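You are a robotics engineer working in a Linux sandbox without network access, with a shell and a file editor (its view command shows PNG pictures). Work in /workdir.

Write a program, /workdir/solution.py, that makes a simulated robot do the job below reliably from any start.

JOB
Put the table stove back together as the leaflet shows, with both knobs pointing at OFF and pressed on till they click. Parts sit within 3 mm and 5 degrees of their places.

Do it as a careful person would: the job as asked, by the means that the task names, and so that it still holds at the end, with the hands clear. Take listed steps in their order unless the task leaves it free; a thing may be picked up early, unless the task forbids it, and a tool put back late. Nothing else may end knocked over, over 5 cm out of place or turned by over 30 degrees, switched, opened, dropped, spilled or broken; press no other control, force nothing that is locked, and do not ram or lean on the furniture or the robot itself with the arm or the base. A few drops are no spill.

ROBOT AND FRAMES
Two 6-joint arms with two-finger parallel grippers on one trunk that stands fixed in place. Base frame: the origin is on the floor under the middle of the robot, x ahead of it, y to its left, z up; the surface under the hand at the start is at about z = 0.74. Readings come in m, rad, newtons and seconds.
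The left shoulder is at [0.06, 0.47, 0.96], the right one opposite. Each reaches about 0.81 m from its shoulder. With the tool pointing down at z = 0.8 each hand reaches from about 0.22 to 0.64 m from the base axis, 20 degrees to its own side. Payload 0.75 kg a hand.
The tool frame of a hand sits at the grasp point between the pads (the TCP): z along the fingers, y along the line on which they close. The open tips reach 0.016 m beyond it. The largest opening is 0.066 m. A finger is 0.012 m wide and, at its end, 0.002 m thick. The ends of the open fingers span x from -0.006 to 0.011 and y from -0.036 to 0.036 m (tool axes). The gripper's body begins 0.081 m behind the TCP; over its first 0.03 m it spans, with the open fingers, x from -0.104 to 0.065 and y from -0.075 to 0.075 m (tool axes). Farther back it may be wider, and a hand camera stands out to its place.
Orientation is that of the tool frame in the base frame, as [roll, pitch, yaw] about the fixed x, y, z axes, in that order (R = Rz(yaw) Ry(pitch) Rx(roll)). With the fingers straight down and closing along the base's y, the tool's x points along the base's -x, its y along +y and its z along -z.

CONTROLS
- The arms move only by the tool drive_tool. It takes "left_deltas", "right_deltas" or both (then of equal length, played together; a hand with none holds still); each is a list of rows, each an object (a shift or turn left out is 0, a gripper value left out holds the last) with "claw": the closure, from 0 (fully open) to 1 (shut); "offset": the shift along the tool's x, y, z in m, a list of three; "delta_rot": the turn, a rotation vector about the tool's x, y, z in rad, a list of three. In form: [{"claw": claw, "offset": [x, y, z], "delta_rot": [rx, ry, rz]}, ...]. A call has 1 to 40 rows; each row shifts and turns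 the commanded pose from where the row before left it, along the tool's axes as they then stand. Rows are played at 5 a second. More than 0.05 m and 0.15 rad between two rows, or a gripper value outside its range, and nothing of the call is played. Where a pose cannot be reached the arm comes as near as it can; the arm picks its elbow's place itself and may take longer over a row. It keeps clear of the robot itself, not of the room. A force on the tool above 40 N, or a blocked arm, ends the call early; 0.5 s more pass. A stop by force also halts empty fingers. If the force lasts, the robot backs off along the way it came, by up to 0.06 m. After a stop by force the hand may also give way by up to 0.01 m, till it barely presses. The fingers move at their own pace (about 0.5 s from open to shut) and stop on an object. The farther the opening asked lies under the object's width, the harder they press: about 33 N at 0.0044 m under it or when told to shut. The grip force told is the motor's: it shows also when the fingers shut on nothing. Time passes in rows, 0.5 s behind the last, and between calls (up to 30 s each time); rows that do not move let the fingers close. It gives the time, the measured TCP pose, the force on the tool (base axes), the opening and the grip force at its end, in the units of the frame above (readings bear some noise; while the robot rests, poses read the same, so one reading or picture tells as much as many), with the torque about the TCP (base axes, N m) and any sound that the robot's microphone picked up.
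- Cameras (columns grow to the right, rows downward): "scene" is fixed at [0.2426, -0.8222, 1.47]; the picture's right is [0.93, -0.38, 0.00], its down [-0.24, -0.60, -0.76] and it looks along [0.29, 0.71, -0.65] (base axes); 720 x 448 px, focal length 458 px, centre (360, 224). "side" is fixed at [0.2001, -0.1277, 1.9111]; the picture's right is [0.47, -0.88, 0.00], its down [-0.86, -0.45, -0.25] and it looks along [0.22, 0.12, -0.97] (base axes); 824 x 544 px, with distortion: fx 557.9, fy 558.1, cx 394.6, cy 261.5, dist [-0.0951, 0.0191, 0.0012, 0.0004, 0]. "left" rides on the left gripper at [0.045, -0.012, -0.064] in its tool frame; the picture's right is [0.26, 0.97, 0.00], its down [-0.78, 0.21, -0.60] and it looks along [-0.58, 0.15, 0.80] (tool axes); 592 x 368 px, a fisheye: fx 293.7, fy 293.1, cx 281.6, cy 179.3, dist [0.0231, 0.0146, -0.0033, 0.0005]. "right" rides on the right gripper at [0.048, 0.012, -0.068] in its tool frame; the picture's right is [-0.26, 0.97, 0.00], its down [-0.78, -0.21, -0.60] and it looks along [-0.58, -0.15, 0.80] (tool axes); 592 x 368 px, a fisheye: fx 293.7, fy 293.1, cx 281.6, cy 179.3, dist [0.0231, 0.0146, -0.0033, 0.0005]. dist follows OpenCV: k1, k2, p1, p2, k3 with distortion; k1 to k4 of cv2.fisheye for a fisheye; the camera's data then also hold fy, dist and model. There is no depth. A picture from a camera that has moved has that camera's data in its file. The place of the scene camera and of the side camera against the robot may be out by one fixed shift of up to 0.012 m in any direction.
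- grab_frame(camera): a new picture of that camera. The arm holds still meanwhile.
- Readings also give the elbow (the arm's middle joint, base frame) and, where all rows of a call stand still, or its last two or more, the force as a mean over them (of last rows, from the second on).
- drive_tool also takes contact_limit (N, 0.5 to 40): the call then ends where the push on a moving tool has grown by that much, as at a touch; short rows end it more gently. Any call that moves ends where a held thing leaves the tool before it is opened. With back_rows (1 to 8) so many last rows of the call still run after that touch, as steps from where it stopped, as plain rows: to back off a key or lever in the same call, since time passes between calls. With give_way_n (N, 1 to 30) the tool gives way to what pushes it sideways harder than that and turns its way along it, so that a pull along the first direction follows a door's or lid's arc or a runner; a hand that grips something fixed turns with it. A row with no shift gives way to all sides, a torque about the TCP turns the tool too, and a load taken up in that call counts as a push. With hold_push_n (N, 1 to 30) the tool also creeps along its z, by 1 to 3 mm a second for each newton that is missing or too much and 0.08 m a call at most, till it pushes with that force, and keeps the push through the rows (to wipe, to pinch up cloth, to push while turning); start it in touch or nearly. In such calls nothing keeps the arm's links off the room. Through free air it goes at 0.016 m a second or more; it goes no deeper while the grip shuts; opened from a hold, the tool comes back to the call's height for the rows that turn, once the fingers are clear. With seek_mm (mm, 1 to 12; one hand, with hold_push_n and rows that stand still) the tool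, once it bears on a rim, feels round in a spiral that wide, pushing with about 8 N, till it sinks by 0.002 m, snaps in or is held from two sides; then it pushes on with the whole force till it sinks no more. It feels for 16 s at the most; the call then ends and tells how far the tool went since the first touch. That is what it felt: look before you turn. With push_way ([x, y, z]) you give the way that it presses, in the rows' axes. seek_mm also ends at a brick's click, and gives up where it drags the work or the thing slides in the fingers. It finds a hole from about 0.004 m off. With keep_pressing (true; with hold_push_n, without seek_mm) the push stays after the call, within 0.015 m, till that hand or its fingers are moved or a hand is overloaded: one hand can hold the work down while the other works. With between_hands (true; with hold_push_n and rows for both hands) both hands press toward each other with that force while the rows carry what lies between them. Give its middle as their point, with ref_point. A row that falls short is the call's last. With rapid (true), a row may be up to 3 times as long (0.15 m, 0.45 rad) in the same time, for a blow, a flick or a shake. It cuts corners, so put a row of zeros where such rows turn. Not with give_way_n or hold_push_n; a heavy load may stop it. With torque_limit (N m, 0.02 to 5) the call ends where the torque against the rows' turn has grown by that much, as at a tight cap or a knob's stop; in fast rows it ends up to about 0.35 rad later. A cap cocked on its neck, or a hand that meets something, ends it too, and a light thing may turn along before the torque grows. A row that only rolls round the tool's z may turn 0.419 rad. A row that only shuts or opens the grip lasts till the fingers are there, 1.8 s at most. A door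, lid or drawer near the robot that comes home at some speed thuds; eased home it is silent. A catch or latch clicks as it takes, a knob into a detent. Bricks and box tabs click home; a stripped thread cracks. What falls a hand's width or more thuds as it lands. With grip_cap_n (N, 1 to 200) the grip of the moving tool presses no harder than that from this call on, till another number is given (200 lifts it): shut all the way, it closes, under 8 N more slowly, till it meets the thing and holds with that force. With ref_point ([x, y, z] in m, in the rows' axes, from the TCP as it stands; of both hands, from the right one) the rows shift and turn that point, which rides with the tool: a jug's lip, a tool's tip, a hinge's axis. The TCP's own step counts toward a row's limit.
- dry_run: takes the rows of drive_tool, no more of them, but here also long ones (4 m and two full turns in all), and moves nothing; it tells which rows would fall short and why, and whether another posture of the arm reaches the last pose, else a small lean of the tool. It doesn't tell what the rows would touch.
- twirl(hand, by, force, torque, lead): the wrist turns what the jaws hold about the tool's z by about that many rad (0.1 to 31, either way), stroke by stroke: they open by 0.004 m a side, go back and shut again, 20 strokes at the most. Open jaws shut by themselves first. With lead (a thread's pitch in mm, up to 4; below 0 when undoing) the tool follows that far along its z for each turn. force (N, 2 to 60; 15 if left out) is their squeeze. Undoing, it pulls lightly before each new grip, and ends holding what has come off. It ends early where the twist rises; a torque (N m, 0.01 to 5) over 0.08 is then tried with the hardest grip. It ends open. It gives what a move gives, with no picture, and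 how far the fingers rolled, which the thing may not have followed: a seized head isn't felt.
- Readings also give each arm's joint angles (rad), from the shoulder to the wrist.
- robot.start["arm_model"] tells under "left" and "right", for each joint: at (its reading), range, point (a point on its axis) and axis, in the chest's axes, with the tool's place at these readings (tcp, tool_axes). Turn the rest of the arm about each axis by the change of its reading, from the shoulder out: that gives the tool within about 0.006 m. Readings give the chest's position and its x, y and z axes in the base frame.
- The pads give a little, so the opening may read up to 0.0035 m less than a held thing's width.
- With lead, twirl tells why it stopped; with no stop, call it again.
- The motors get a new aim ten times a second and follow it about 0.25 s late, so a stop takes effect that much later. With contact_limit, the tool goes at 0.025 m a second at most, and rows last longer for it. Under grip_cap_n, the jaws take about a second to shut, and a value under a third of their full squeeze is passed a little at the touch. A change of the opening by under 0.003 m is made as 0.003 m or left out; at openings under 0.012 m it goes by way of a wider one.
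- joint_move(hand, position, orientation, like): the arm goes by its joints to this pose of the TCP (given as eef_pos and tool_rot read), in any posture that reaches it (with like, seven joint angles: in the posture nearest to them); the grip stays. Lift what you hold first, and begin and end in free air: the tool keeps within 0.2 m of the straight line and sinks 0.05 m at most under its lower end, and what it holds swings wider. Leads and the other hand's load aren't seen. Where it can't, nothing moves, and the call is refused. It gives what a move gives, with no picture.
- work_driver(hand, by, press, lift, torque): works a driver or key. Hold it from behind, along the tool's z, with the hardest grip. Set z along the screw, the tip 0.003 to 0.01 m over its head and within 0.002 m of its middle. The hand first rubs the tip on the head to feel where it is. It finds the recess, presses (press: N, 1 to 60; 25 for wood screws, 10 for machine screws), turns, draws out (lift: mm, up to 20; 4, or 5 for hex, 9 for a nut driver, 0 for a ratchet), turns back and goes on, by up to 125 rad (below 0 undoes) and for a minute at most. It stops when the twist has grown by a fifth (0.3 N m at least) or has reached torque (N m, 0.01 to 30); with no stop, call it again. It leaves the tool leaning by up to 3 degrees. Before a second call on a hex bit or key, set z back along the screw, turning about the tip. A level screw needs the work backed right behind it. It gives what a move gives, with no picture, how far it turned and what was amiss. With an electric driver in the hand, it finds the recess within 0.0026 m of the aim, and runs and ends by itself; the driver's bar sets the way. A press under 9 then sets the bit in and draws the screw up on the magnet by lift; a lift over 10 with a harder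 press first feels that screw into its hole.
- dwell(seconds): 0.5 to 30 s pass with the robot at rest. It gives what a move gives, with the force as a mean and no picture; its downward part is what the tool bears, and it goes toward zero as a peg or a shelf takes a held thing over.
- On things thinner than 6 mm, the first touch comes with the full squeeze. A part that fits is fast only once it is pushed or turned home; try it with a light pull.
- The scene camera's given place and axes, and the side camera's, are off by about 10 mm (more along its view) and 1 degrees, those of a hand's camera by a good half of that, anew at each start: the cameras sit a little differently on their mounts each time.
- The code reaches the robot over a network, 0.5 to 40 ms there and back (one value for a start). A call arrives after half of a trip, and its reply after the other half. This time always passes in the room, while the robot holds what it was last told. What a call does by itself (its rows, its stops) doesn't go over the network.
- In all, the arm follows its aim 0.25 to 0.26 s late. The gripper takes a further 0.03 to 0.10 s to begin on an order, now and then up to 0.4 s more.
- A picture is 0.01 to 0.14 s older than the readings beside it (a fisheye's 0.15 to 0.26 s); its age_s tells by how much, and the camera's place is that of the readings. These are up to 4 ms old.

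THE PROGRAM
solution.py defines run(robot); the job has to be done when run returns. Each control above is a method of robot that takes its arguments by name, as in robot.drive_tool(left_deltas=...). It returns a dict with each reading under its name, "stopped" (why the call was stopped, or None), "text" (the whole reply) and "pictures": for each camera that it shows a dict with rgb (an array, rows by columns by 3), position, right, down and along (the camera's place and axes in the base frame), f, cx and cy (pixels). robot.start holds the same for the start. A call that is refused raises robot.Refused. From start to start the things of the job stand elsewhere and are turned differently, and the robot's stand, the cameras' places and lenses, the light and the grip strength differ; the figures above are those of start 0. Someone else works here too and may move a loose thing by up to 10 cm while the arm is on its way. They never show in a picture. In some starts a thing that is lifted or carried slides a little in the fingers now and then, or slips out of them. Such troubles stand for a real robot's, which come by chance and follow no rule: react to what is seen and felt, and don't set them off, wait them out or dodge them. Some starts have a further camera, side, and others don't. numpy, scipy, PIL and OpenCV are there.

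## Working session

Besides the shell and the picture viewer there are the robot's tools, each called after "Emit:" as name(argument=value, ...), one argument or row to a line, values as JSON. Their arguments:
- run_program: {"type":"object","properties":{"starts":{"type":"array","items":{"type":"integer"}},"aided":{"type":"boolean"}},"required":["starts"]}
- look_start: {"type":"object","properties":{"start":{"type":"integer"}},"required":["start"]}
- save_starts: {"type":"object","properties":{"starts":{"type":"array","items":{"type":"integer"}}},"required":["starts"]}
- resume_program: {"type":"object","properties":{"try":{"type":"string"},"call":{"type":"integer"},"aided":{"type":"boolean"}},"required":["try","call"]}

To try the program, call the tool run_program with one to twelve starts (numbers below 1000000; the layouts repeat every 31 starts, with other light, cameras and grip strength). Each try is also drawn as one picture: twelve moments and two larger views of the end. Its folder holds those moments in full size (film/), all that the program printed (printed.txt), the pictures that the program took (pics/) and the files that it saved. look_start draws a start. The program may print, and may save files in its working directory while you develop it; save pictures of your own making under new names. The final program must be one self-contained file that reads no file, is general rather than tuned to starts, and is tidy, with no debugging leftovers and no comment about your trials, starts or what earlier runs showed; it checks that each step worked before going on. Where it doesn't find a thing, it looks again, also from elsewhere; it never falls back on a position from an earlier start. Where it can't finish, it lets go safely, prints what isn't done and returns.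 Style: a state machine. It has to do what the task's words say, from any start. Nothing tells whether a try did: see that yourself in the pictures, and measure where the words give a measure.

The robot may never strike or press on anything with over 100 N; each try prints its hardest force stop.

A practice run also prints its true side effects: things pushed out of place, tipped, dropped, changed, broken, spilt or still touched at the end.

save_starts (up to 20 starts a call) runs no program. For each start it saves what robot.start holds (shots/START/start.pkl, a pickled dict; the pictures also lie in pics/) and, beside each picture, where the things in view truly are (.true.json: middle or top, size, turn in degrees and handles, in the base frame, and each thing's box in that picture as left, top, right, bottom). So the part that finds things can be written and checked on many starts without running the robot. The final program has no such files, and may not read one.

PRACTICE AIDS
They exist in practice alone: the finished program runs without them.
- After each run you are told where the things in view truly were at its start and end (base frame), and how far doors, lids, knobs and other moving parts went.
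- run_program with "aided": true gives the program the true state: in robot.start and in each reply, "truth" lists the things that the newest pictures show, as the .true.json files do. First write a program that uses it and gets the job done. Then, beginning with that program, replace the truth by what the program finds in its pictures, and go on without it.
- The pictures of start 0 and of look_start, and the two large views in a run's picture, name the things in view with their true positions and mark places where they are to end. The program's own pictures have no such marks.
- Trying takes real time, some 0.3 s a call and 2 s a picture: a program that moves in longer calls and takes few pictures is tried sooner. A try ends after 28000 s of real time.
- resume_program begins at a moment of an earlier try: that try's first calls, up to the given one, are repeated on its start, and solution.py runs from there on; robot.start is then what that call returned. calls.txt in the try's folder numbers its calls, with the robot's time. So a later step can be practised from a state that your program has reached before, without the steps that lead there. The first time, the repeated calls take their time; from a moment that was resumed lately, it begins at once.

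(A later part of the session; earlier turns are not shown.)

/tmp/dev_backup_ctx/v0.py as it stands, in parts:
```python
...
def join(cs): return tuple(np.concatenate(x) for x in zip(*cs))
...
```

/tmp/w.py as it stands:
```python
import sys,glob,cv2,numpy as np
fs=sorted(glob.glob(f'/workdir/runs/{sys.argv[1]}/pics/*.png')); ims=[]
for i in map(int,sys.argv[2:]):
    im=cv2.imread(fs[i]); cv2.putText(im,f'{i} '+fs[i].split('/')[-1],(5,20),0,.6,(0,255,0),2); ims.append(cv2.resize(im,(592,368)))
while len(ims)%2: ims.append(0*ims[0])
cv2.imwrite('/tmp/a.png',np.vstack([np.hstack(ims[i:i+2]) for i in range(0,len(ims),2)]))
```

Emit:
run_program(
  starts=[256,257,258,259,260,261,262,263,264,265,266,267],
)

```text
start 256: the program ran to its end; ended at 870 s after 562 calls; force stops 0; side effects: none; picture: runs/092_start256/film.png
truly, at the start (base frame, m): table stove middle [0.56, 0.0, 0.782], turned -90.0 degrees; drip bowl middle [0.372, 0.465, 0.757], turned -108.0 degrees; pan support middle [0.601, 0.399, 0.767], turned -46.0 degrees; small burner middle [0.333, 0.178, 0.768], turned -11.0 degrees; small burner cap middle [0.373, 0.098, 0.755], turned -73.0 degrees; drip bowl middle [0.362, -0.377, 0.757], turned -105.0 degrees; pan support middle [0.598, -0.365, 0.767], turned -45.0 degrees; large burner middle [0.378, -0.24, 0.765], turned 4.0 degrees; large burner cap middle [0.365, -0.09, 0.755], turned -90.0 degrees; stove knob middle [0.365, 0.031, 0.762], turned -125.0 degrees; stove knob middle [0.365, -0.031, 0.762], turned -55.0 degrees; narrow white board middle [0.365, 0.0, 0.744], turned -90.0 degrees; long grey board middle [0.51, -0.365, 0.744], turned -90.0 degrees; long white board middle [0.513, 0.401, 0.744], turned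 -91.0 degrees
truly, at the end (base frame, m): table stove middle [0.56, 0.0, 0.782], turned -90.0 degrees; drip bowl middle [0.587, 0.122, 0.8], turned 165.0 degrees; pan support middle [0.585, 0.122, 0.827], turned -46.0 degrees; small burner middle [0.586, 0.122, 0.805], turned 48.0 degrees; small burner cap middle [0.587, 0.122, 0.826], turned -74.0 degrees; drip bowl middle [0.587, -0.122, 0.8], turned -55.0 degrees; pan support middle [0.585, -0.122, 0.827], turned 45.0 degrees; large burner middle [0.586, -0.122, 0.805], turned 120.0 degrees; large burner cap middle [0.586, -0.122, 0.826], turned -50.0 degrees; stove knob middle [0.464, 0.033, 0.824], turned -91.0 degrees; stove knob middle [0.464, -0.033, 0.824], turned -89.0 degrees; white cake box right front ear middle [0.411, 0.649, 0.741], turned to -0.0 degrees (shut 90.0, open 0.0); long grey board middle [0.51, -0.365, 0.744], turned -90.0 degrees; long white board middle [0.514, 0.4, 0.744], turned -91.0 degrees; white cake box right side middle [0.518, 0.649, 0.741], turned to -0.0 degrees (shut 90.0, open 0.0); white cake box inner wall middle [0.358, 0.76, 0.741], turned to -0.0 degrees (shut 90.0, open 0.0)
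truly, parts that move: white cake box right side turns from 90 (shut) to 0 (open) degrees: -0 at the start, -0 to -0 on the way, -0 at the end; white cake box right back ear turns from 90 (shut) to 0 (open) degrees: 0 at the start, 0 to 0 on the way, 0 at the end; white cake box right front ear turns from 90 (shut) to 0 (open) degrees: -0 at the start, -0 to -0 on the way, -0 at the end; white cake box inner wall turns from 90 (shut) to 0 (open) degrees: -0 at the start, -0 to -0 on the way, -0 at the end; white cake box wall top turns from 90 (shut) to 0 (open) degrees: -0 at the start, -0 to -0 on the way, -0 at the end; white cake box right lid wing turns from 90 (shut) to 0 (open) degrees: 0 at the start, 0 to 0 on the way, 0 at the end

start 257: the program ran to its end; ended at 904 s after 597 calls; force stops 0; side effects: none; picture: runs/092_start257/film.png
truly, at the start (base frame, m): table stove middle [0.559, 0.003, 0.782], turned -90.0 degrees; drip bowl middle [0.407, 0.428, 0.757], turned 33.0 degrees; pan support middle [0.652, 0.49, 0.765], turned -128.0 degrees; small burner middle [0.321, 0.239, 0.76], turned 153.0 degrees; small burner cap middle [0.341, 0.13, 0.755], turned -150.0 degrees; drip bowl middle [0.41, -0.365, 0.757], turned -90.0 degrees; pan support middle [0.598, -0.365, 0.767], turned -45.0 degrees; large burner middle [0.365, -0.238, 0.76], turned -74.0 degrees; large burner cap middle [0.352, -0.087, 0.755], turned -93.0 degrees; stove knob middle [0.36, 0.034, 0.762], turned -128.0 degrees; stove knob middle [0.356, -0.028, 0.762], turned -58.0 degrees; narrow white board middle [0.358, 0.003, 0.744], turned -93.0 degrees; long grey board middle [0.51, -0.365, 0.744], turned -90.0 degrees
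truly, at the end (base frame, m): table stove middle [0.559, 0.003, 0.782], turned -90.0 degrees; drip bowl middle [0.584, 0.125, 0.8], turned -94.0 degrees; pan support middle [0.585, 0.126, 0.827], turned 135.0 degrees; small burner middle [0.586, 0.125, 0.805], turned -86.0 degrees; small burner cap middle [0.586, 0.124, 0.826], turned -180.0 degrees; drip bowl middle [0.583, -0.118, 0.8], turned -126.0 degrees; pan support middle [0.583, -0.119, 0.827], turned -45.0 degrees; large burner middle [0.584, -0.119, 0.805], turned -36.0 degrees; large burner cap middle [0.584, -0.119, 0.826], turned -94.0 degrees; stove knob middle [0.463, 0.037, 0.824], turned -91.0 degrees; stove knob middle [0.462, -0.029, 0.824], turned -91.0 degrees; white cake box right front ear middle [0.411, 0.649, 0.741], turned to -0.0 degrees (shut 90.0, open 0.0); long grey board middle [0.51, -0.365, 0.744], turned -90.0 degrees; long white board middle [0.533, 0.398, 0.744], turned -89.0 degrees; white cake box right side middle [0.518, 0.649, 0.741], turned to -0.0 degrees (shut 90.0, open 0.0); white cake box inner wall middle [0.358, 0.76, 0.741], turned to -0.0 degrees (shut 90.0, open 0.0)
truly, parts that move: white cake box right side turns from 90 (shut) to 0 (open) degrees: -0 at the start, -0 to -0 on the way, -0 at the end; white cake box right back ear turns from 90 (shut) to 0 (open) degrees: 0 at the start, 0 to 0 on the way, 0 at the end; white cake box right front ear turns from 90 (shut) to 0 (open) degrees: -0 at the start, -0 to -0 on the way, -0 at the end; white cake box inner wall turns from 90 (shut) to 0 (open) degrees: -0 at the start, -0 to -0 on the way, -0 at the end; white cake box wall top turns from 90 (shut) to 0 (open) degrees: -0 at the start, -0 to -0 on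 the way, -0 at the end; white cake box right lid wing turns from 90 (shut) to 0 (open) degrees: 0 at the start, 0 to 0 on the way, 0 at the end; white cake box front wall turns from 90 (shut) to 0 (open) degrees: -0 at the start, -0 to -0 on the way, -0 at the end; white cake box back wall turns from 90 (shut) to 0 (open) degrees: 0 at the start, 0 to 0 on the way, 0 at the end
left pan support: the fingers met something

start 258: the program ran to its end; ended at 941 s after 602 calls; force stops 0; side effects: none; picture: runs/092_start258/film.png
truly, at the start (base frame, m): table stove middle [0.66, -0.1, 0.782], turned -90.0 degrees; drip bowl middle [0.528, 0.289, 0.757], turned -88.0 degrees; pan support middle [0.742, 0.374, 0.766], turned 74.0 degrees; small burner middle [0.43, 0.135, 0.76], turned 89.0 degrees; small burner cap middle [0.431, 0.02, 0.755], turned 116.0 degrees; drip bowl middle [0.478, -0.535, 0.757], turned -6.0 degrees; pan support middle [0.698, -0.465, 0.767], turned -45.0 degrees; large burner middle [0.453, -0.301, 0.768], turned -45.0 degrees; large burner cap middle [0.519, -0.402, 0.755], turned -9.0 degrees; stove knob middle [0.465, -0.069, 0.762], turned -125.0 degrees; stove knob middle [0.465, -0.131, 0.762], turned -55.0 degrees; narrow white board middle [0.465, -0.1, 0.744], turned -90.0 degrees; long grey board middle [0.61, -0.465, 0.744], turned -90.0 degrees; long white board middle [0.628, 0.292, 0.744], turned -88.0 degrees
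truly, at the end (base frame, m): table stove middle [0.66, -0.1, 0.782], turned -90.0 degrees; drip bowl middle [0.685, 0.023, 0.8], turned -165.0 degrees; pan support middle [0.686, 0.022, 0.827], turned 45.0 degrees; small burner middle [0.686, 0.022, 0.805], turned 162.0 degrees; small burner cap middle [0.686, 0.022, 0.826], turned 176.0 degrees; drip bowl middle [0.686, -0.222, 0.8], turned 100.0 degrees; pan support middle [0.686, -0.223, 0.827], turned 45.0 degrees; large burner middle [0.686, -0.222, 0.805], turned 54.0 degrees; large burner cap middle [0.686, -0.223, 0.826], turned -79.0 degrees; stove knob middle [0.564, -0.067, 0.824], turned -90.0 degrees; stove knob middle [0.564, -0.133, 0.824], turned -89.0 degrees; white cake box right front ear middle [0.511, 0.549, 0.741], turned to -0.0 degrees (shut 90.0, open 0.0); white cake box inner wall middle [0.458, 0.66, 0.741], turned to -0.0 degrees (shut 90.0, open 0.0); white cake box wall top middle [0.485, 0.66, 0.741], turned to -0.0 degrees (shut 90.0, open 0.0); white cake box front wall middle [0.513, 0.66, 0.741], turned to -0.0 degrees (shut 90.0, open 0.0); long grey board middle [0.61, -0.464, 0.744], turned -90.0 degrees
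truly, parts that move: white cake box right side turns from 90 (shut) to 0 (open) degrees: -0 at the start, -0 to -0 on the way, -0 at the end; white cake box right front ear turns from 90 (shut) to 0 (open) degrees: -0 at the start, -0 to -0 on the way, -0 at the end; white cake box right back ear turns from 90 (shut) to 0 (open) degrees: 0 at the start, 0 to 0 on the way, 0 at the end; white cake box inner wall turns from 90 (shut) to 0 (open) degrees: -0 at the start, -0 to -0 on the way, -0 at the end; white cake box wall top turns from 90 (shut) to 0 (open) degrees: -0 at the start, -0 to -0 on the way, -0 at the end; white cake box front wall turns from 90 (shut) to 0 (open) degrees: -0 at the start, -0 to -0 on the way, -0 at the end; white cake box right lid wing turns from 90 (shut) to 0 (open) degrees: 0 at the start, 0 to 0 on the way, 0 at the end

start 259: the program ran to its end; ended at 914 s after 589 calls; force stops 0; side effects: none; picture: runs/092_start259/film.png
truly, at the start (base frame, m): table stove middle [0.56, 0.0, 0.782], turned -90.0 degrees; drip bowl middle [0.395, 0.447, 0.757], turned -103.0 degrees; pan support middle [0.627, 0.474, 0.767], turned -108.0 degrees; small burner middle [0.342, 0.253, 0.76], turned -131.0 degrees; small burner cap middle [0.366, 0.097, 0.755], turned -91.0 degrees; drip bowl middle [0.359, -0.413, 0.757], turned -108.0 degrees; pan support middle [0.598, -0.365, 0.767], turned -45.0 degrees; large burner middle [0.354, -0.195, 0.768], turned 50.0 degrees; large burner cap middle [0.364, -0.083, 0.755], turned -91.0 degrees; stove knob middle [0.366, 0.038, 0.762], turned -126.0 degrees; stove knob middle [0.365, -0.024, 0.762], turned -56.0 degrees; narrow white board middle [0.365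, 0.007, 0.744], turned -91.0 degrees; long grey board middle [0.51, -0.365, 0.744], turned -90.0 degrees
truly, at the end (base frame, m): table stove middle [0.56, 0.0, 0.782], turned -90.0 degrees; drip bowl middle [0.585, 0.122, 0.8], turned 145.0 degrees; pan support middle [0.585, 0.122, 0.827], turned -135.0 degrees; small burner middle [0.587, 0.122, 0.805], turned 34.0 degrees; small burner cap middle [0.587, 0.122, 0.826], turned -70.0 degrees; drip bowl middle [0.586, -0.123, 0.8], turned 154.0 degrees; pan support middle [0.585, -0.122, 0.827], turned -45.0 degrees; large burner middle [0.586, -0.122, 0.805], turned -2.0 degrees; large burner cap middle [0.586, -0.121, 0.826], turned -100.0 degrees; stove knob middle [0.464, 0.033, 0.824], turned -90.0 degrees; stove knob middle [0.464, -0.033, 0.824], turned -90.0 degrees; white cake box right front ear middle [0.411, 0.649, 0.741], turned to -0.0 degrees (shut 90.0, open 0.0); long grey board middle [0.51, -0.365, 0.744], turned -90.0 degrees; long white board middle [0.526, 0.403, 0.744], turned -93.0 degrees; white cake box right side middle [0.518, 0.649, 0.741], turned to -0.0 degrees (shut 90.0, open 0.0); white cake box inner wall middle [0.358, 0.76, 0.741], turned to -0.0 degrees (shut 90.0, open 0.0)
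truly, parts that move: white cake box right side turns from 90 (shut) to 0 (open) degrees: -0 at the start, -0 to -0 on the way, -0 at the end; white cake box right back ear turns from 90 (shut) to 0 (open) degrees: 0 at the start, 0 to 0 on the way, 0 at the end; white cake box right front ear turns from 90 (shut) to 0 (open) degrees: -0 at the start, -0 to -0 on the way, -0 at the end; white cake box inner wall turns from 90 (shut) to 0 (open) degrees: -0 at the start, -0 to -0 on the way, -0 at the end; white cake box front wall turns from 90 (shut) to 0 (open) degrees: -0 at the start, -0 to -0 on the way, -0 at the end; white cake box right lid wing turns from 90 (shut) to 0 (open) degrees: 0 at the start, 0 to 0 on the way, 0 at the end

start 260: the program ran to its end; ended at 823 s after 522 calls; force stops 0; side effects: none; picture: runs/092_start260/film.png
truly, at the start (base frame, m): table stove middle [0.56, 0.0, 0.782], turned -90.0 degrees; drip bowl middle [0.446, 0.376, 0.757], turned -88.0 degrees; pan support middle [0.704, 0.41, 0.766], turned 47.0 degrees; small burner middle [0.381, 0.194, 0.768], turned 92.0 degrees; small burner cap middle [0.376, 0.105, 0.755], turned 163.0 degrees; drip bowl middle [0.364, -0.346, 0.757], turned 106.0 degrees; pan support middle [0.598, -0.365, 0.767], turned -45.0 degrees; large burner middle [0.365, -0.2, 0.768], turned 22.0 degrees; large burner cap middle [0.365, -0.09, 0.755], turned -90.0 degrees; stove knob middle [0.365, 0.031, 0.762], turned -125.0 degrees; stove knob middle [0.365, -0.031, 0.762], turned -55.0 degrees; narrow white board middle [0.365, 0.0, 0.744], turned -90.0 degrees; long grey board middle [0.51, -0.365, 0.744], turned -90.0 degrees; long white board middle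 [0.546, 0.379, 0.744], turned -88.0 degrees
truly, at the end (base frame, m): table stove middle [0.56, 0.0, 0.782], turned -90.0 degrees; drip bowl middle [0.585, 0.123, 0.8], turned -65.0 degrees; pan support middle [0.585, 0.122, 0.827], turned 45.0 degrees; small burner middle [0.586, 0.122, 0.805], turned 62.0 degrees; small burner cap middle [0.586, 0.122, 0.826], turned 154.0 degrees; drip bowl middle [0.586, -0.123, 0.8], turned 10.0 degrees; pan support middle [0.585, -0.121, 0.827], turned -45.0 degrees; large burner middle [0.587, -0.122, 0.805], turned -29.0 degrees; large burner cap middle [0.586, -0.122, 0.826], turned -109.0 degrees; stove knob middle [0.464, 0.033, 0.824], turned -90.0 degrees; stove knob middle [0.464, -0.033, 0.824], turned -90.0 degrees; white cake box right front ear middle [0.411, 0.649, 0.741], turned to -0.0 degrees (shut 90.0, open 0.0); long grey board middle [0.51, -0.365, 0.744], turned -90.0 degrees; long white board middle [0.546, 0.379, 0.744], turned -88.0 degrees; white cake box right side middle [0.518, 0.649, 0.741], turned to -0.0 degrees (shut 90.0, open 0.0); white cake box inner wall middle [0.358, 0.76, 0.741], turned to -0.0 degrees (shut 90.0, open 0.0)
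truly, parts that move: white cake box right side turns from 90 (shut) to 0 (open) degrees: -0 at the start, -0 to -0 on the way, -0 at the end; white cake box right front ear turns from 90 (shut) to 0 (open) degrees: -0 at the start, -0 to -0 on the way, -0 at the end; white cake box inner wall turns from 90 (shut) to 0 (open) degrees: -0 at the start, -0 to -0 on the way, -0 at the end; white cake box right back ear turns from 90 (shut) to 0 (open) degrees: 0 at the start, 0 to 0 on the way, 0 at the end; white cake box right lid wing turns from 90 (shut) to 0 (open) degrees: 0 at the start, 0 to 0 on the way, 0 at the end; white cake box back wall turns from 90 (shut) to 0 (open) degrees: 0 at the start, 0 to 0 on the way, 0 at the end

start 261: the program ran to its end; ended at 833 s after 541 calls; force stops 0; side effects: none; picture: runs/092_start261/film.png
truly, at the start (base frame, m): table stove middle [0.56, 0.0, 0.782], turned -90.0 degrees; drip bowl middle [0.402, 0.391, 0.757], turned -83.0 degrees; pan support middle [0.607, 0.478, 0.767], turned -78.0 degrees; small burner middle [0.358, 0.215, 0.768], turned -6.0 degrees; small burner cap middle [0.355, 0.096, 0.755], turned -91.0 degrees; drip bowl middle [0.371, -0.377, 0.757], turned 97.0 degrees; pan support middle [0.598, -0.365, 0.767], turned -45.0 degrees; large burner middle [0.338, -0.187, 0.768], turned 170.0 degrees; large burner cap middle [0.353, -0.084, 0.755], turned -91.0 degrees; stove knob middle [0.354, 0.037, 0.762], turned -126.0 degrees; stove knob middle [0.354, -0.025, 0.762], turned -56.0 degrees; narrow white board middle [0.354, 0.006, 0.744], turned -91.0 degrees; long grey board middle [0.51, -0.365, 0.744], turned -90.0 degrees; long white board middle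 [0.501, 0.404, 0.744], turned -83.0 degrees
truly, at the end (base frame, m): table stove middle [0.56, 0.0, 0.782], turned -90.0 degrees; drip bowl middle [0.585, 0.122, 0.8], turned -35.0 degrees; pan support middle [0.585, 0.122, 0.827], turned -135.0 degrees; small burner middle [0.586, 0.122, 0.805], turned 47.0 degrees; small burner cap middle [0.587, 0.122, 0.826], turned -71.0 degrees; drip bowl middle [0.586, -0.122, 0.8], turned 65.0 degrees; pan support middle [0.585, -0.121, 0.827], turned -45.0 degrees; large burner middle [0.586, -0.122, 0.805], turned 116.0 degrees; large burner cap middle [0.586, -0.121, 0.826], turned -118.0 degrees; stove knob middle [0.464, 0.033, 0.824], turned -90.0 degrees; stove knob middle [0.464, -0.033, 0.824], turned -90.0 degrees; long white board middle [0.501, 0.404, 0.744], turned -83.0 degrees; white cake box right front ear middle [0.411, 0.649, 0.741], turned to -0.0 degrees (shut 90.0, open 0.0); long grey board middle [0.51, -0.365, 0.744], turned -90.0 degrees; white cake box right side middle [0.518, 0.649, 0.741], turned to -0.0 degrees (shut 90.0, open 0.0); white cake box inner wall middle [0.358, 0.76, 0.741], turned to -0.0 degrees (shut 90.0, open 0.0)
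truly, parts that move: white cake box right side turns from 90 (shut) to 0 (open) degrees: -0 at the start, -0 to -0 on the way, -0 at the end; white cake box right back ear turns from 90 (shut) to 0 (open) degrees: 0 at the start, 0 to 0 on the way, 0 at the end; white cake box right front ear turns from 90 (shut) to 0 (open) degrees: -0 at the start, -0 to -0 on the way, -0 at the end; white cake box inner wall turns from 90 (shut) to 0 (open) degrees: -0 at the start, -0 to -0 on the way, -0 at the end; white cake box front wall turns from 90 (shut) to 0 (open) degrees: -0 at the start, -0 to -0 on the way, -0 at the end; white cake box right lid wing turns from 90 (shut) to 0 (open) degrees: 0 at the start, 0 to 0 on the way, 0 at the end

start 262: the program ran to its end; ended at 813 s after 534 calls; force stops 0; side effects: none; picture: runs/092_start262/film.png
truly, at the start (base frame, m): table stove middle [0.56, 0.0, 0.782], turned -90.0 degrees; drip bowl middle [0.407, 0.466, 0.757], turned -77.0 degrees; pan support middle [0.687, 0.432, 0.765], turned -146.0 degrees; small burner middle [0.32, 0.227, 0.76], turned -83.0 degrees; small burner cap middle [0.333, 0.138, 0.755], turned -143.0 degrees; drip bowl middle [0.41, -0.365, 0.757], turned -90.0 degrees; pan support middle [0.598, -0.365, 0.767], turned -45.0 degrees; large burner middle [0.352, -0.246, 0.766], turned -161.0 degrees; large burner cap middle [0.365, -0.09, 0.755], turned -90.0 degrees; stove knob middle [0.365, 0.031, 0.762], turned -125.0 degrees; stove knob middle [0.365, -0.031, 0.762], turned -55.0 degrees; narrow white board middle [0.365, 0.0, 0.744], turned -90.0 degrees; long white board middle [0.536, 0.383, 0.744], turned -88.0 degrees; long grey board middle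 [0.51, -0.365, 0.744], turned -90.0 degrees
truly, at the end (base frame, m): table stove middle [0.56, 0.0, 0.782], turned -90.0 degrees; drip bowl middle [0.585, 0.121, 0.8], turned 15.0 degrees; pan support middle [0.585, 0.122, 0.827], turned 135.0 degrees; small burner middle [0.586, 0.122, 0.805], turned 37.0 degrees; small burner cap middle [0.586, 0.122, 0.826], turned 177.0 degrees; drip bowl middle [0.586, -0.123, 0.8], turned -116.0 degrees; pan support middle [0.585, -0.121, 0.827], turned -45.0 degrees; large burner middle [0.586, -0.122, 0.805], turned -6.0 degrees; large burner cap middle [0.585, -0.122, 0.826], turned -100.0 degrees; stove knob middle [0.464, 0.033, 0.824], turned -90.0 degrees; stove knob middle [0.464, -0.033, 0.824], turned -90.0 degrees; white cake box right front ear middle [0.411, 0.649, 0.741], turned to -0.0 degrees (shut 90.0, open 0.0); long grey board middle [0.51, -0.365, 0.744], turned -90.0 degrees; long white board middle [0.536, 0.383, 0.744], turned -88.0 degrees; white cake box right side middle [0.518, 0.649, 0.741], turned to -0.0 degrees (shut 90.0, open 0.0); white cake box inner wall middle [0.358, 0.76, 0.741], turned to -0.0 degrees (shut 90.0, open 0.0)
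truly, parts that move: white cake box right side turns from 90 (shut) to 0 (open) degrees: -0 at the start, -0 to -0 on the way, -0 at the end; white cake box right back ear turns from 90 (shut) to 0 (open) degrees: 0 at the start, 0 to 0 on the way, 0 at the end; white cake box right front ear turns from 90 (shut) to 0 (open) degrees: -0 at the start, -0 to -0 on the way, -0 at the end; white cake box inner wall turns from 90 (shut) to 0 (open) degrees: -0 at the start, -0 to -0 on the way, -0 at the end; white cake box right lid wing turns from 90 (shut) to 0 (open) degrees: 0 at the start, 0 to 0 on the way, 0 at the end

start 263: the program ran to its end; ended at 895 s after 577 calls; force stops 0; side effects: none; picture: runs/092_start263/film.png
truly, at the start (base frame, m): table stove middle [0.61, 0.05, 0.782], turned -90.0 degrees; drip bowl middle [0.463, 0.431, 0.757], turned -81.0 degrees; pan support middle [0.648, 0.462, 0.767], turned -36.0 degrees; small burner middle [0.355, 0.292, 0.76], turned -160.0 degrees; small burner cap middle [0.414, 0.134, 0.755], turned -89.0 degrees; drip bowl middle [0.46, -0.315, 0.757], turned -90.0 degrees; pan support middle [0.648, -0.315, 0.767], turned -45.0 degrees; large burner middle [0.406, -0.141, 0.768], turned 119.0 degrees; large burner cap middle [0.417, -0.046, 0.755], turned -89.0 degrees; stove knob middle [0.415, 0.075, 0.762], turned -124.0 degrees; stove knob middle [0.416, 0.013, 0.762], turned -54.0 degrees; narrow white board middle [0.415, 0.044, 0.744], turned -89.0 degrees; long white board middle [0.561, 0.447, 0.744], turned -81.0 degrees; long grey board middle [0.56, -0.315, 0.744], turned -90.0 degrees
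truly, at the end (base frame, m): table stove middle [0.61, 0.05, 0.782], turned -90.0 degrees; drip bowl middle [0.636, 0.172, 0.8], turned -55.0 degrees; pan support middle [0.636, 0.172, 0.827], turned -45.0 degrees; small burner middle [0.636, 0.172, 0.805], turned 134.0 degrees; small burner cap middle [0.637, 0.172, 0.826], turned -49.0 degrees; drip bowl middle [0.637, -0.071, 0.8], turned -135.0 degrees; pan support middle [0.636, -0.073, 0.827], turned -45.0 degrees; large burner middle [0.636, -0.072, 0.805], turned -163.0 degrees; large burner cap middle [0.637, -0.072, 0.826], turned -79.0 degrees; stove knob middle [0.514, 0.083, 0.824], turned -90.0 degrees; stove knob middle [0.514, 0.017, 0.824], turned -90.0 degrees; long white board middle [0.561, 0.447, 0.744], turned -81.0 degrees; white cake box right front ear middle [0.461, 0.699, 0.741], turned to -0.0 degrees (shut 90.0, open 0.0); long grey board middle [0.56, -0.315, 0.744], turned -90.0 degrees
truly, parts that move: white cake box right side turns from 90 (shut) to 0 (open) degrees: -0 at the start, -0 to -0 on the way, -0 at the end; white cake box right back ear turns from 90 (shut) to 0 (open) degrees: 0 at the start, 0 to 0 on the way, 0 at the end; white cake box right front ear turns from 90 (shut) to 0 (open) degrees: -0 at the start, -0 to -0 on the way, -0 at the end; white cake box inner wall turns from 90 (shut) to 0 (open) degrees: -0 at the start, -0 to -0 on the way, -0 at the end; white cake box wall top turns from 90 (shut) to 0 (open) degrees: -0 at the start, -0 to -0 on the way, -0 at the end; white cake box right lid wing turns from 90 (shut) to 0 (open) degrees: 0 at the start, 0 to 0 on the way, 0 at the end; white cake box front wall turns from 90 (shut) to 0 (open) degrees: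 -0 at the start, -0 to -0 on the way, -0 at the end

start 264: the program ran to its end; ended at 872 s after 577 calls; force stops 0; side effects: none; picture: runs/092_start264/film.png
truly, at the start (base frame, m): table stove middle [0.51, 0.06, 0.782], turned -90.0 degrees; drip bowl middle [0.337, 0.441, 0.757], turned 164.0 degrees; pan support middle [0.609, 0.478, 0.766], turned 175.0 degrees; small burner middle [0.313, 0.259, 0.768], turned -153.0 degrees; small burner cap middle [0.293, 0.182, 0.755], turned 28.0 degrees; drip bowl middle [0.343, -0.296, 0.757], turned -91.0 degrees; pan support middle [0.53, -0.283, 0.767], turned -92.0 degrees; large burner middle [0.296, -0.135, 0.768], turned -35.0 degrees; large burner cap middle [0.309, -0.034, 0.755], turned -89.0 degrees; stove knob middle [0.307, 0.087, 0.762], turned -124.0 degrees; stove knob middle [0.308, 0.025, 0.762], turned -54.0 degrees; narrow white board middle [0.307, 0.056, 0.744], turned -89.0 degrees; long grey board middle [0.443, -0.298, 0.744], turned -91.0 degrees
truly, at the end (base frame, m): table stove middle [0.51, 0.06, 0.782], turned -90.0 degrees; drip bowl middle [0.536, 0.181, 0.8], turned -95.0 degrees; pan support middle [0.535, 0.182, 0.827], turned 135.0 degrees; small burner middle [0.536, 0.182, 0.805], turned -113.0 degrees; small burner cap middle [0.535, 0.182, 0.826], turned 58.0 degrees; drip bowl middle [0.536, -0.061, 0.8], turned -134.0 degrees; pan support middle [0.536, -0.062, 0.827], turned -45.0 degrees; large burner middle [0.536, -0.062, 0.805], turned 4.0 degrees; large burner cap middle [0.535, -0.062, 0.826], turned -120.0 degrees; stove knob middle [0.414, 0.092, 0.824], turned -90.0 degrees; stove knob middle [0.414, 0.026, 0.824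], turned -90.0 degrees; long white board middle [0.482, 0.426, 0.744], turned -93.0 degrees; long grey board middle [0.443, -0.298, 0.744], turned -91.0 degrees; white cake box right front ear middle [0.361, 0.699, 0.741], turned to -0.0 degrees (shut 90.0, open 0.0); folded orange t-shirt middle [0.605, -0.525, 0.771], turned -89.0 degrees; white cake box right side middle [0.468, 0.699, 0.741], turned to -0.0 degrees (shut 90.0, open 0.0)
truly, parts that move: white cake box right side turns from 90 (shut) to 0 (open) degrees: -0 at the start, -0 to -0 on the way, -0 at the end; white cake box right back ear turns from 90 (shut) to 0 (open) degrees: 0 at the start, 0 to 0 on the way, 0 at the end; white cake box right front ear turns from 90 (shut) to 0 (open) degrees: -0 at the start, -0 to -0 on the way, -0 at the end; white cake box inner wall turns from 90 (shut) to 0 (open) degrees: -0 at the start, -0 to -0 on the way, -0 at the end; white cake box right lid wing turns from 90 (shut) to 0 (open) degrees: 0 at the start, 0 to 0 on the way, 0 at the end

start 265: the program ran to its end; ended at 956 s after 628 calls; force stops 0; side effects: none; picture: runs/092_start265/film.png
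truly, at the start (base frame, m): table stove middle [0.556, -0.048, 0.782], turned -91.0 degrees; drip bowl middle [0.389, 0.34, 0.757], turned -74.0 degrees; pan support middle [0.647, 0.365, 0.767], turned -69.0 degrees; small burner middle [0.311, 0.17, 0.764], turned 24.0 degrees; small burner cap middle [0.373, 0.055, 0.755], turned 99.0 degrees; drip bowl middle [0.41, -0.415, 0.757], turned -90.0 degrees; pan support middle [0.598, -0.415, 0.767], turned -45.0 degrees; large burner middle [0.333, -0.22, 0.768], turned -13.0 degrees; large burner cap middle [0.365, -0.14, 0.755], turned -90.0 degrees; stove knob middle [0.365, -0.019, 0.762], turned -125.0 degrees; stove knob middle [0.365, -0.081, 0.762], turned -55.0 degrees; narrow white board middle [0.365, -0.05, 0.744], turned -90.0 degrees; long grey board middle [0.51, -0.415, 0.744], turned -90.0 degrees; long white board middle [0.532, 0.345, 0.744], turned -86.0 degrees
truly, at the end (base frame, m): table stove middle [0.556, -0.047, 0.782], turned -91.0 degrees; drip bowl middle [0.585, 0.074, 0.8], turned 35.0 degrees; pan support middle [0.584, 0.074, 0.827], turned -136.0 degrees; small burner middle [0.584, 0.074, 0.805], turned 133.0 degrees; small burner cap middle [0.584, 0.074, 0.826], turned 76.0 degrees; drip bowl middle [0.58, -0.171, 0.8], turned -115.0 degrees; pan support middle [0.58, -0.17, 0.827], turned -45.0 degrees; large burner middle [0.58, -0.17, 0.805], turned -56.0 degrees; large burner cap middle [0.58, -0.17, 0.826], turned -95.0 degrees; stove knob middle [0.461, -0.013, 0.824], turned -92.0 degrees; stove knob middle [0.46, -0.079, 0.824], turned -91.0 degrees; white cake box right front ear middle [0.411, 0.6, 0.741], turned to -0.0 degrees (shut 90.0, open 0.0); long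 grey board middle [0.51, -0.415, 0.744], turned -90.0 degrees; white cake box inner wall middle [0.358, 0.71, 0.741], turned to -0.0 degrees (shut 90.0, open 0.0); white cake box wall top middle [0.385, 0.71, 0.741], turned to -0.0 degrees (shut 90.0, open 0.0); white cake box right side middle [0.518, 0.6, 0.741], turned to -0.0 degrees (shut 90.0, open 0.0)
truly, parts that move: white cake box right side turns from 90 (shut) to 0 (open) degrees: -0 at the start, -0 to -0 on the way, -0 at the end; white cake box right back ear turns from 90 (shut) to 0 (open) degrees: 0 at the start, 0 to 0 on the way, 0 at the end; white cake box right front ear turns from 90 (shut) to 0 (open) degrees: -0 at the start, -0 to -0 on the way, -0 at the end; white cake box inner wall turns from 90 (shut) to 0 (open) degrees: -0 at the start, -0 to -0 on the way, -0 at the end; white cake box wall top turns from 90 (shut) to 0 (open) degrees: -0 at the start, -0 to -0 on the way, -0 at the end; white cake box right lid wing turns from 90 (shut) to 0 (open) degrees: 0 at the start, 0 to 0 on the way, 0 at the end
right large cap: stopped in row 6 (right hand): the held thing left the tool; the commanded pose is now the measured one

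start 266: the program ran to its end; ended at 861 s after 571 calls; force stops 0; side effects: none; picture: runs/092_start266/film.png
truly, at the start (base frame, m): table stove middle [0.61, -0.05, 0.782], turned -90.0 degrees; drip bowl middle [0.442, 0.383, 0.757], turned 134.0 degrees; pan support middle [0.72, 0.423, 0.765], turned -84.0 degrees; small burner middle [0.378, 0.155, 0.768], turned 159.0 degrees; small burner cap middle [0.394, 0.046, 0.755], turned -91.0 degrees; drip bowl middle [0.416, -0.503, 0.757], turned -94.0 degrees; pan support middle [0.648, -0.415, 0.767], turned -45.0 degrees; large burner middle [0.39, -0.28, 0.76], turned 64.0 degrees; large burner cap middle [0.392, -0.134, 0.755], turned -91.0 degrees; stove knob middle [0.393, -0.013, 0.762], turned -126.0 degrees; stove knob middle [0.393, -0.075, 0.762], turned -56.0 degrees; narrow white board middle [0.393, -0.044, 0.744], turned -91.0 degrees; long grey board middle [0.56, -0.415, 0.744], turned -90.0 degrees; long white board middle [0.575, 0.353, 0.744], turned -91.0 degrees
truly, at the end (base frame, m): table stove middle [0.61, -0.05, 0.782], turned -90.0 degrees; drip bowl middle [0.636, 0.072, 0.8], turned -5.0 degrees; pan support middle [0.637, 0.071, 0.827], turned -135.0 degrees; small burner middle [0.636, 0.072, 0.805], turned 50.0 degrees; small burner cap middle [0.636, 0.072, 0.826], turned -101.0 degrees; drip bowl middle [0.635, -0.172, 0.8], turned 163.0 degrees; pan support middle [0.635, -0.171, 0.827], turned -45.0 degrees; large burner middle [0.636, -0.172, 0.805], turned -176.0 degrees; large burner cap middle [0.636, -0.172, 0.826], turned -140.0 degrees; stove knob middle [0.514, -0.017, 0.824], turned -90.0 degrees; stove knob middle [0.514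, -0.083, 0.824], turned -90.0 degrees; white cake box right front ear middle [0.461, 0.599, 0.741], turned to -0.0 degrees (shut 90.0, open 0.0); long grey board middle [0.56, -0.415, 0.744], turned -90.0 degrees; white cake box inner wall middle [0.408, 0.71, 0.741], turned to -0.0 degrees (shut 90.0, open 0.0); white cake box wall top middle [0.435, 0.71, 0.741], turned to -0.0 degrees (shut 90.0, open 0.0); white cake box front wall middle [0.463, 0.71, 0.741], turned to -0.0 degrees (shut 90.0, open 0.0)
truly, parts that move: white cake box right side turns from 90 (shut) to 0 (open) degrees: -0 at the start, -0 to -0 on the way, -0 at the end; white cake box right back ear turns from 90 (shut) to 0 (open) degrees: 0 at the start, 0 to 0 on the way, 0 at the end; white cake box right front ear turns from 90 (shut) to 0 (open) degrees: -0 at the start, -0 to -0 on the way, -0 at the end; white cake box inner wall turns from 90 (shut) to 0 (open) degrees: -0 at the start, -0 to -0 on the way, -0 at the end; white cake box wall top turns from 90 (shut) to 0 (open) degrees: -0 at the start, -0 to -0 on the way, -0 at the end; white cake box front wall turns from 90 (shut) to 0 (open) degrees: -0 at the start, -0 to -0 on the way, -0 at the end; white cake box right lid wing turns from 90 (shut) to 0 (open) degrees: 0 at the start, 0 to 0 on the way, 0 at the end

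start 267: the program ran to its end; ended at 870 s after 593 calls; force stops 0; side effects: none; picture: runs/092_start267/film.png
truly, at the start (base frame, m): table stove middle [0.56, 0.0, 0.782], turned -90.0 degrees; drip bowl middle [0.419, 0.432, 0.757], turned 107.0 degrees; pan support middle [0.644, 0.419, 0.766], turned -98.0 degrees; small burner middle [0.358, 0.166, 0.768], turned -89.0 degrees; small burner cap middle [0.36, 0.086, 0.755], turned -89.0 degrees; drip bowl middle [0.41, -0.365, 0.757], turned -90.0 degrees; pan support middle [0.598, -0.365, 0.767], turned -45.0 degrees; large burner middle [0.325, -0.236, 0.76], turned -116.0 degrees; large burner cap middle [0.349, -0.153, 0.755], turned -169.0 degrees; stove knob middle [0.361, 0.027, 0.762], turned -124.0 degrees; stove knob middle [0.363, -0.035, 0.762], turned -54.0 degrees; narrow white board middle [0.362, -0.004, 0.744], turned -89.0 degrees; long white board middle [0.504, 0.365, 0.744], turned -86.0 degrees; long grey board middle [0.51, -0.365, 0.744], turned -90.0 degrees
truly, at the end (base frame, m): table stove middle [0.56, 0.0, 0.782], turned -90.0 degrees; drip bowl middle [0.585, 0.122, 0.8], turned 26.0 degrees; pan support middle [0.586, 0.122, 0.827], turned -135.0 degrees; small burner middle [0.586, 0.122, 0.805], turned -106.0 degrees; small burner cap middle [0.587, 0.122, 0.826], turned -89.0 degrees; drip bowl middle [0.586, -0.122, 0.8], turned -115.0 degrees; pan support middle [0.584, -0.122, 0.827], turned -45.0 degrees; large burner middle [0.586, -0.121, 0.805], turned -14.0 degrees; large burner cap middle [0.586, -0.121, 0.826], turned -139.0 degrees; stove knob middle [0.464, 0.033, 0.824], turned -90.0 degrees; stove knob middle [0.464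, -0.033, 0.824], turned -90.0 degrees; white cake box right front ear middle [0.411, 0.649, 0.741], turned to -0.0 degrees (shut 90.0, open 0.0); long grey board middle [0.51, -0.365, 0.744], turned -90.0 degrees; long white board middle [0.504, 0.365, 0.744], turned -86.0 degrees; white cake box right side middle [0.518, 0.649, 0.741], turned to -0.0 degrees (shut 90.0, open 0.0); white cake box inner wall middle [0.358, 0.76, 0.741], turned to -0.0 degrees (shut 90.0, open 0.0)
truly, parts that move: white cake box right side turns from 90 (shut) to 0 (open) degrees: -0 at the start, -0 to -0 on the way, -0 at the end; white cake box right back ear turns from 90 (shut) to 0 (open) degrees: 0 at the start, 0 to 0 on the way, 0 at the end; white cake box right front ear turns from 90 (shut) to 0 (open) degrees: -0 at the start, -0 to -0 on the way, -0 at the end; white cake box inner wall turns from 90 (shut) to 0 (open) degrees: -0 at the start, -0 to -0 on the way, -0 at the end; white cake box right lid wing turns from 90 (shut) to 0 (open) degrees: 0 at the start, 0 to 0 on the way, 0 at the end
```

```bash
cd /workdir; cp -r dev/try_092 dev/good_092; python - <<'E'
import glob
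for r in ('092_start257','092_start265'):
    fs=sorted(glob.glob(f'runs/{r}/pics/*.png'))
    print(r,' '.join(f'{i}:{f.split("/")[-1][:5]}' for i,f in enumerate(fs) if i>44))
E
```

```text
092_start257 45:352_l 46:372_l 47:379_r 48:388_r 49:395_r 50:407_r 51:415_l 52:428_l 53:432_l 54:438_l 55:451_l 56:459_l 57:478_l 58:485_r 59:496_r 60:503_r 61:525_r 62:532_l 63:540_l 64:547_l 65:568_l 66:576_r 67:586_r 68:592_r 69:621_r 70:628_l 71:632_l 72:639_r 73:643_r
092_start265 45:345_l 46:354_l 47:361_l 48:375_l 49:383_r 50:402_r 51:407_r 52:412_r 53:423_r 54:429_r 55:448_r 56:456_l 57:469_l 58:477_l 59:494_l 60:501_r 61:513_r 62:521_r 63:546_r 64:553_l 65:565_l 66:574_l 67:600_l 68:608_r 69:618_r 70:625_r 71:651_r 72:658_l 73:662_l 74:671_r 75:675_r
```

```bash
cd /workdir; python /tmp/w.py 092_start257 51 52 53 54; cp /tmp/a.png /tmp/b.png; python /tmp/w.py 092_start265 49 50 52 55; python -c "
import cv2,numpy as np
a=np.vstack([cv2.imread('/tmp/b.png'),cv2.imread('/tmp/a.png')]); cv2.imwrite('/tmp/a.png',cv2.resize(a,None,fx=.8,fy=.8,interpolation=cv2.INTER_AREA))"
```

```text
(no output)
```

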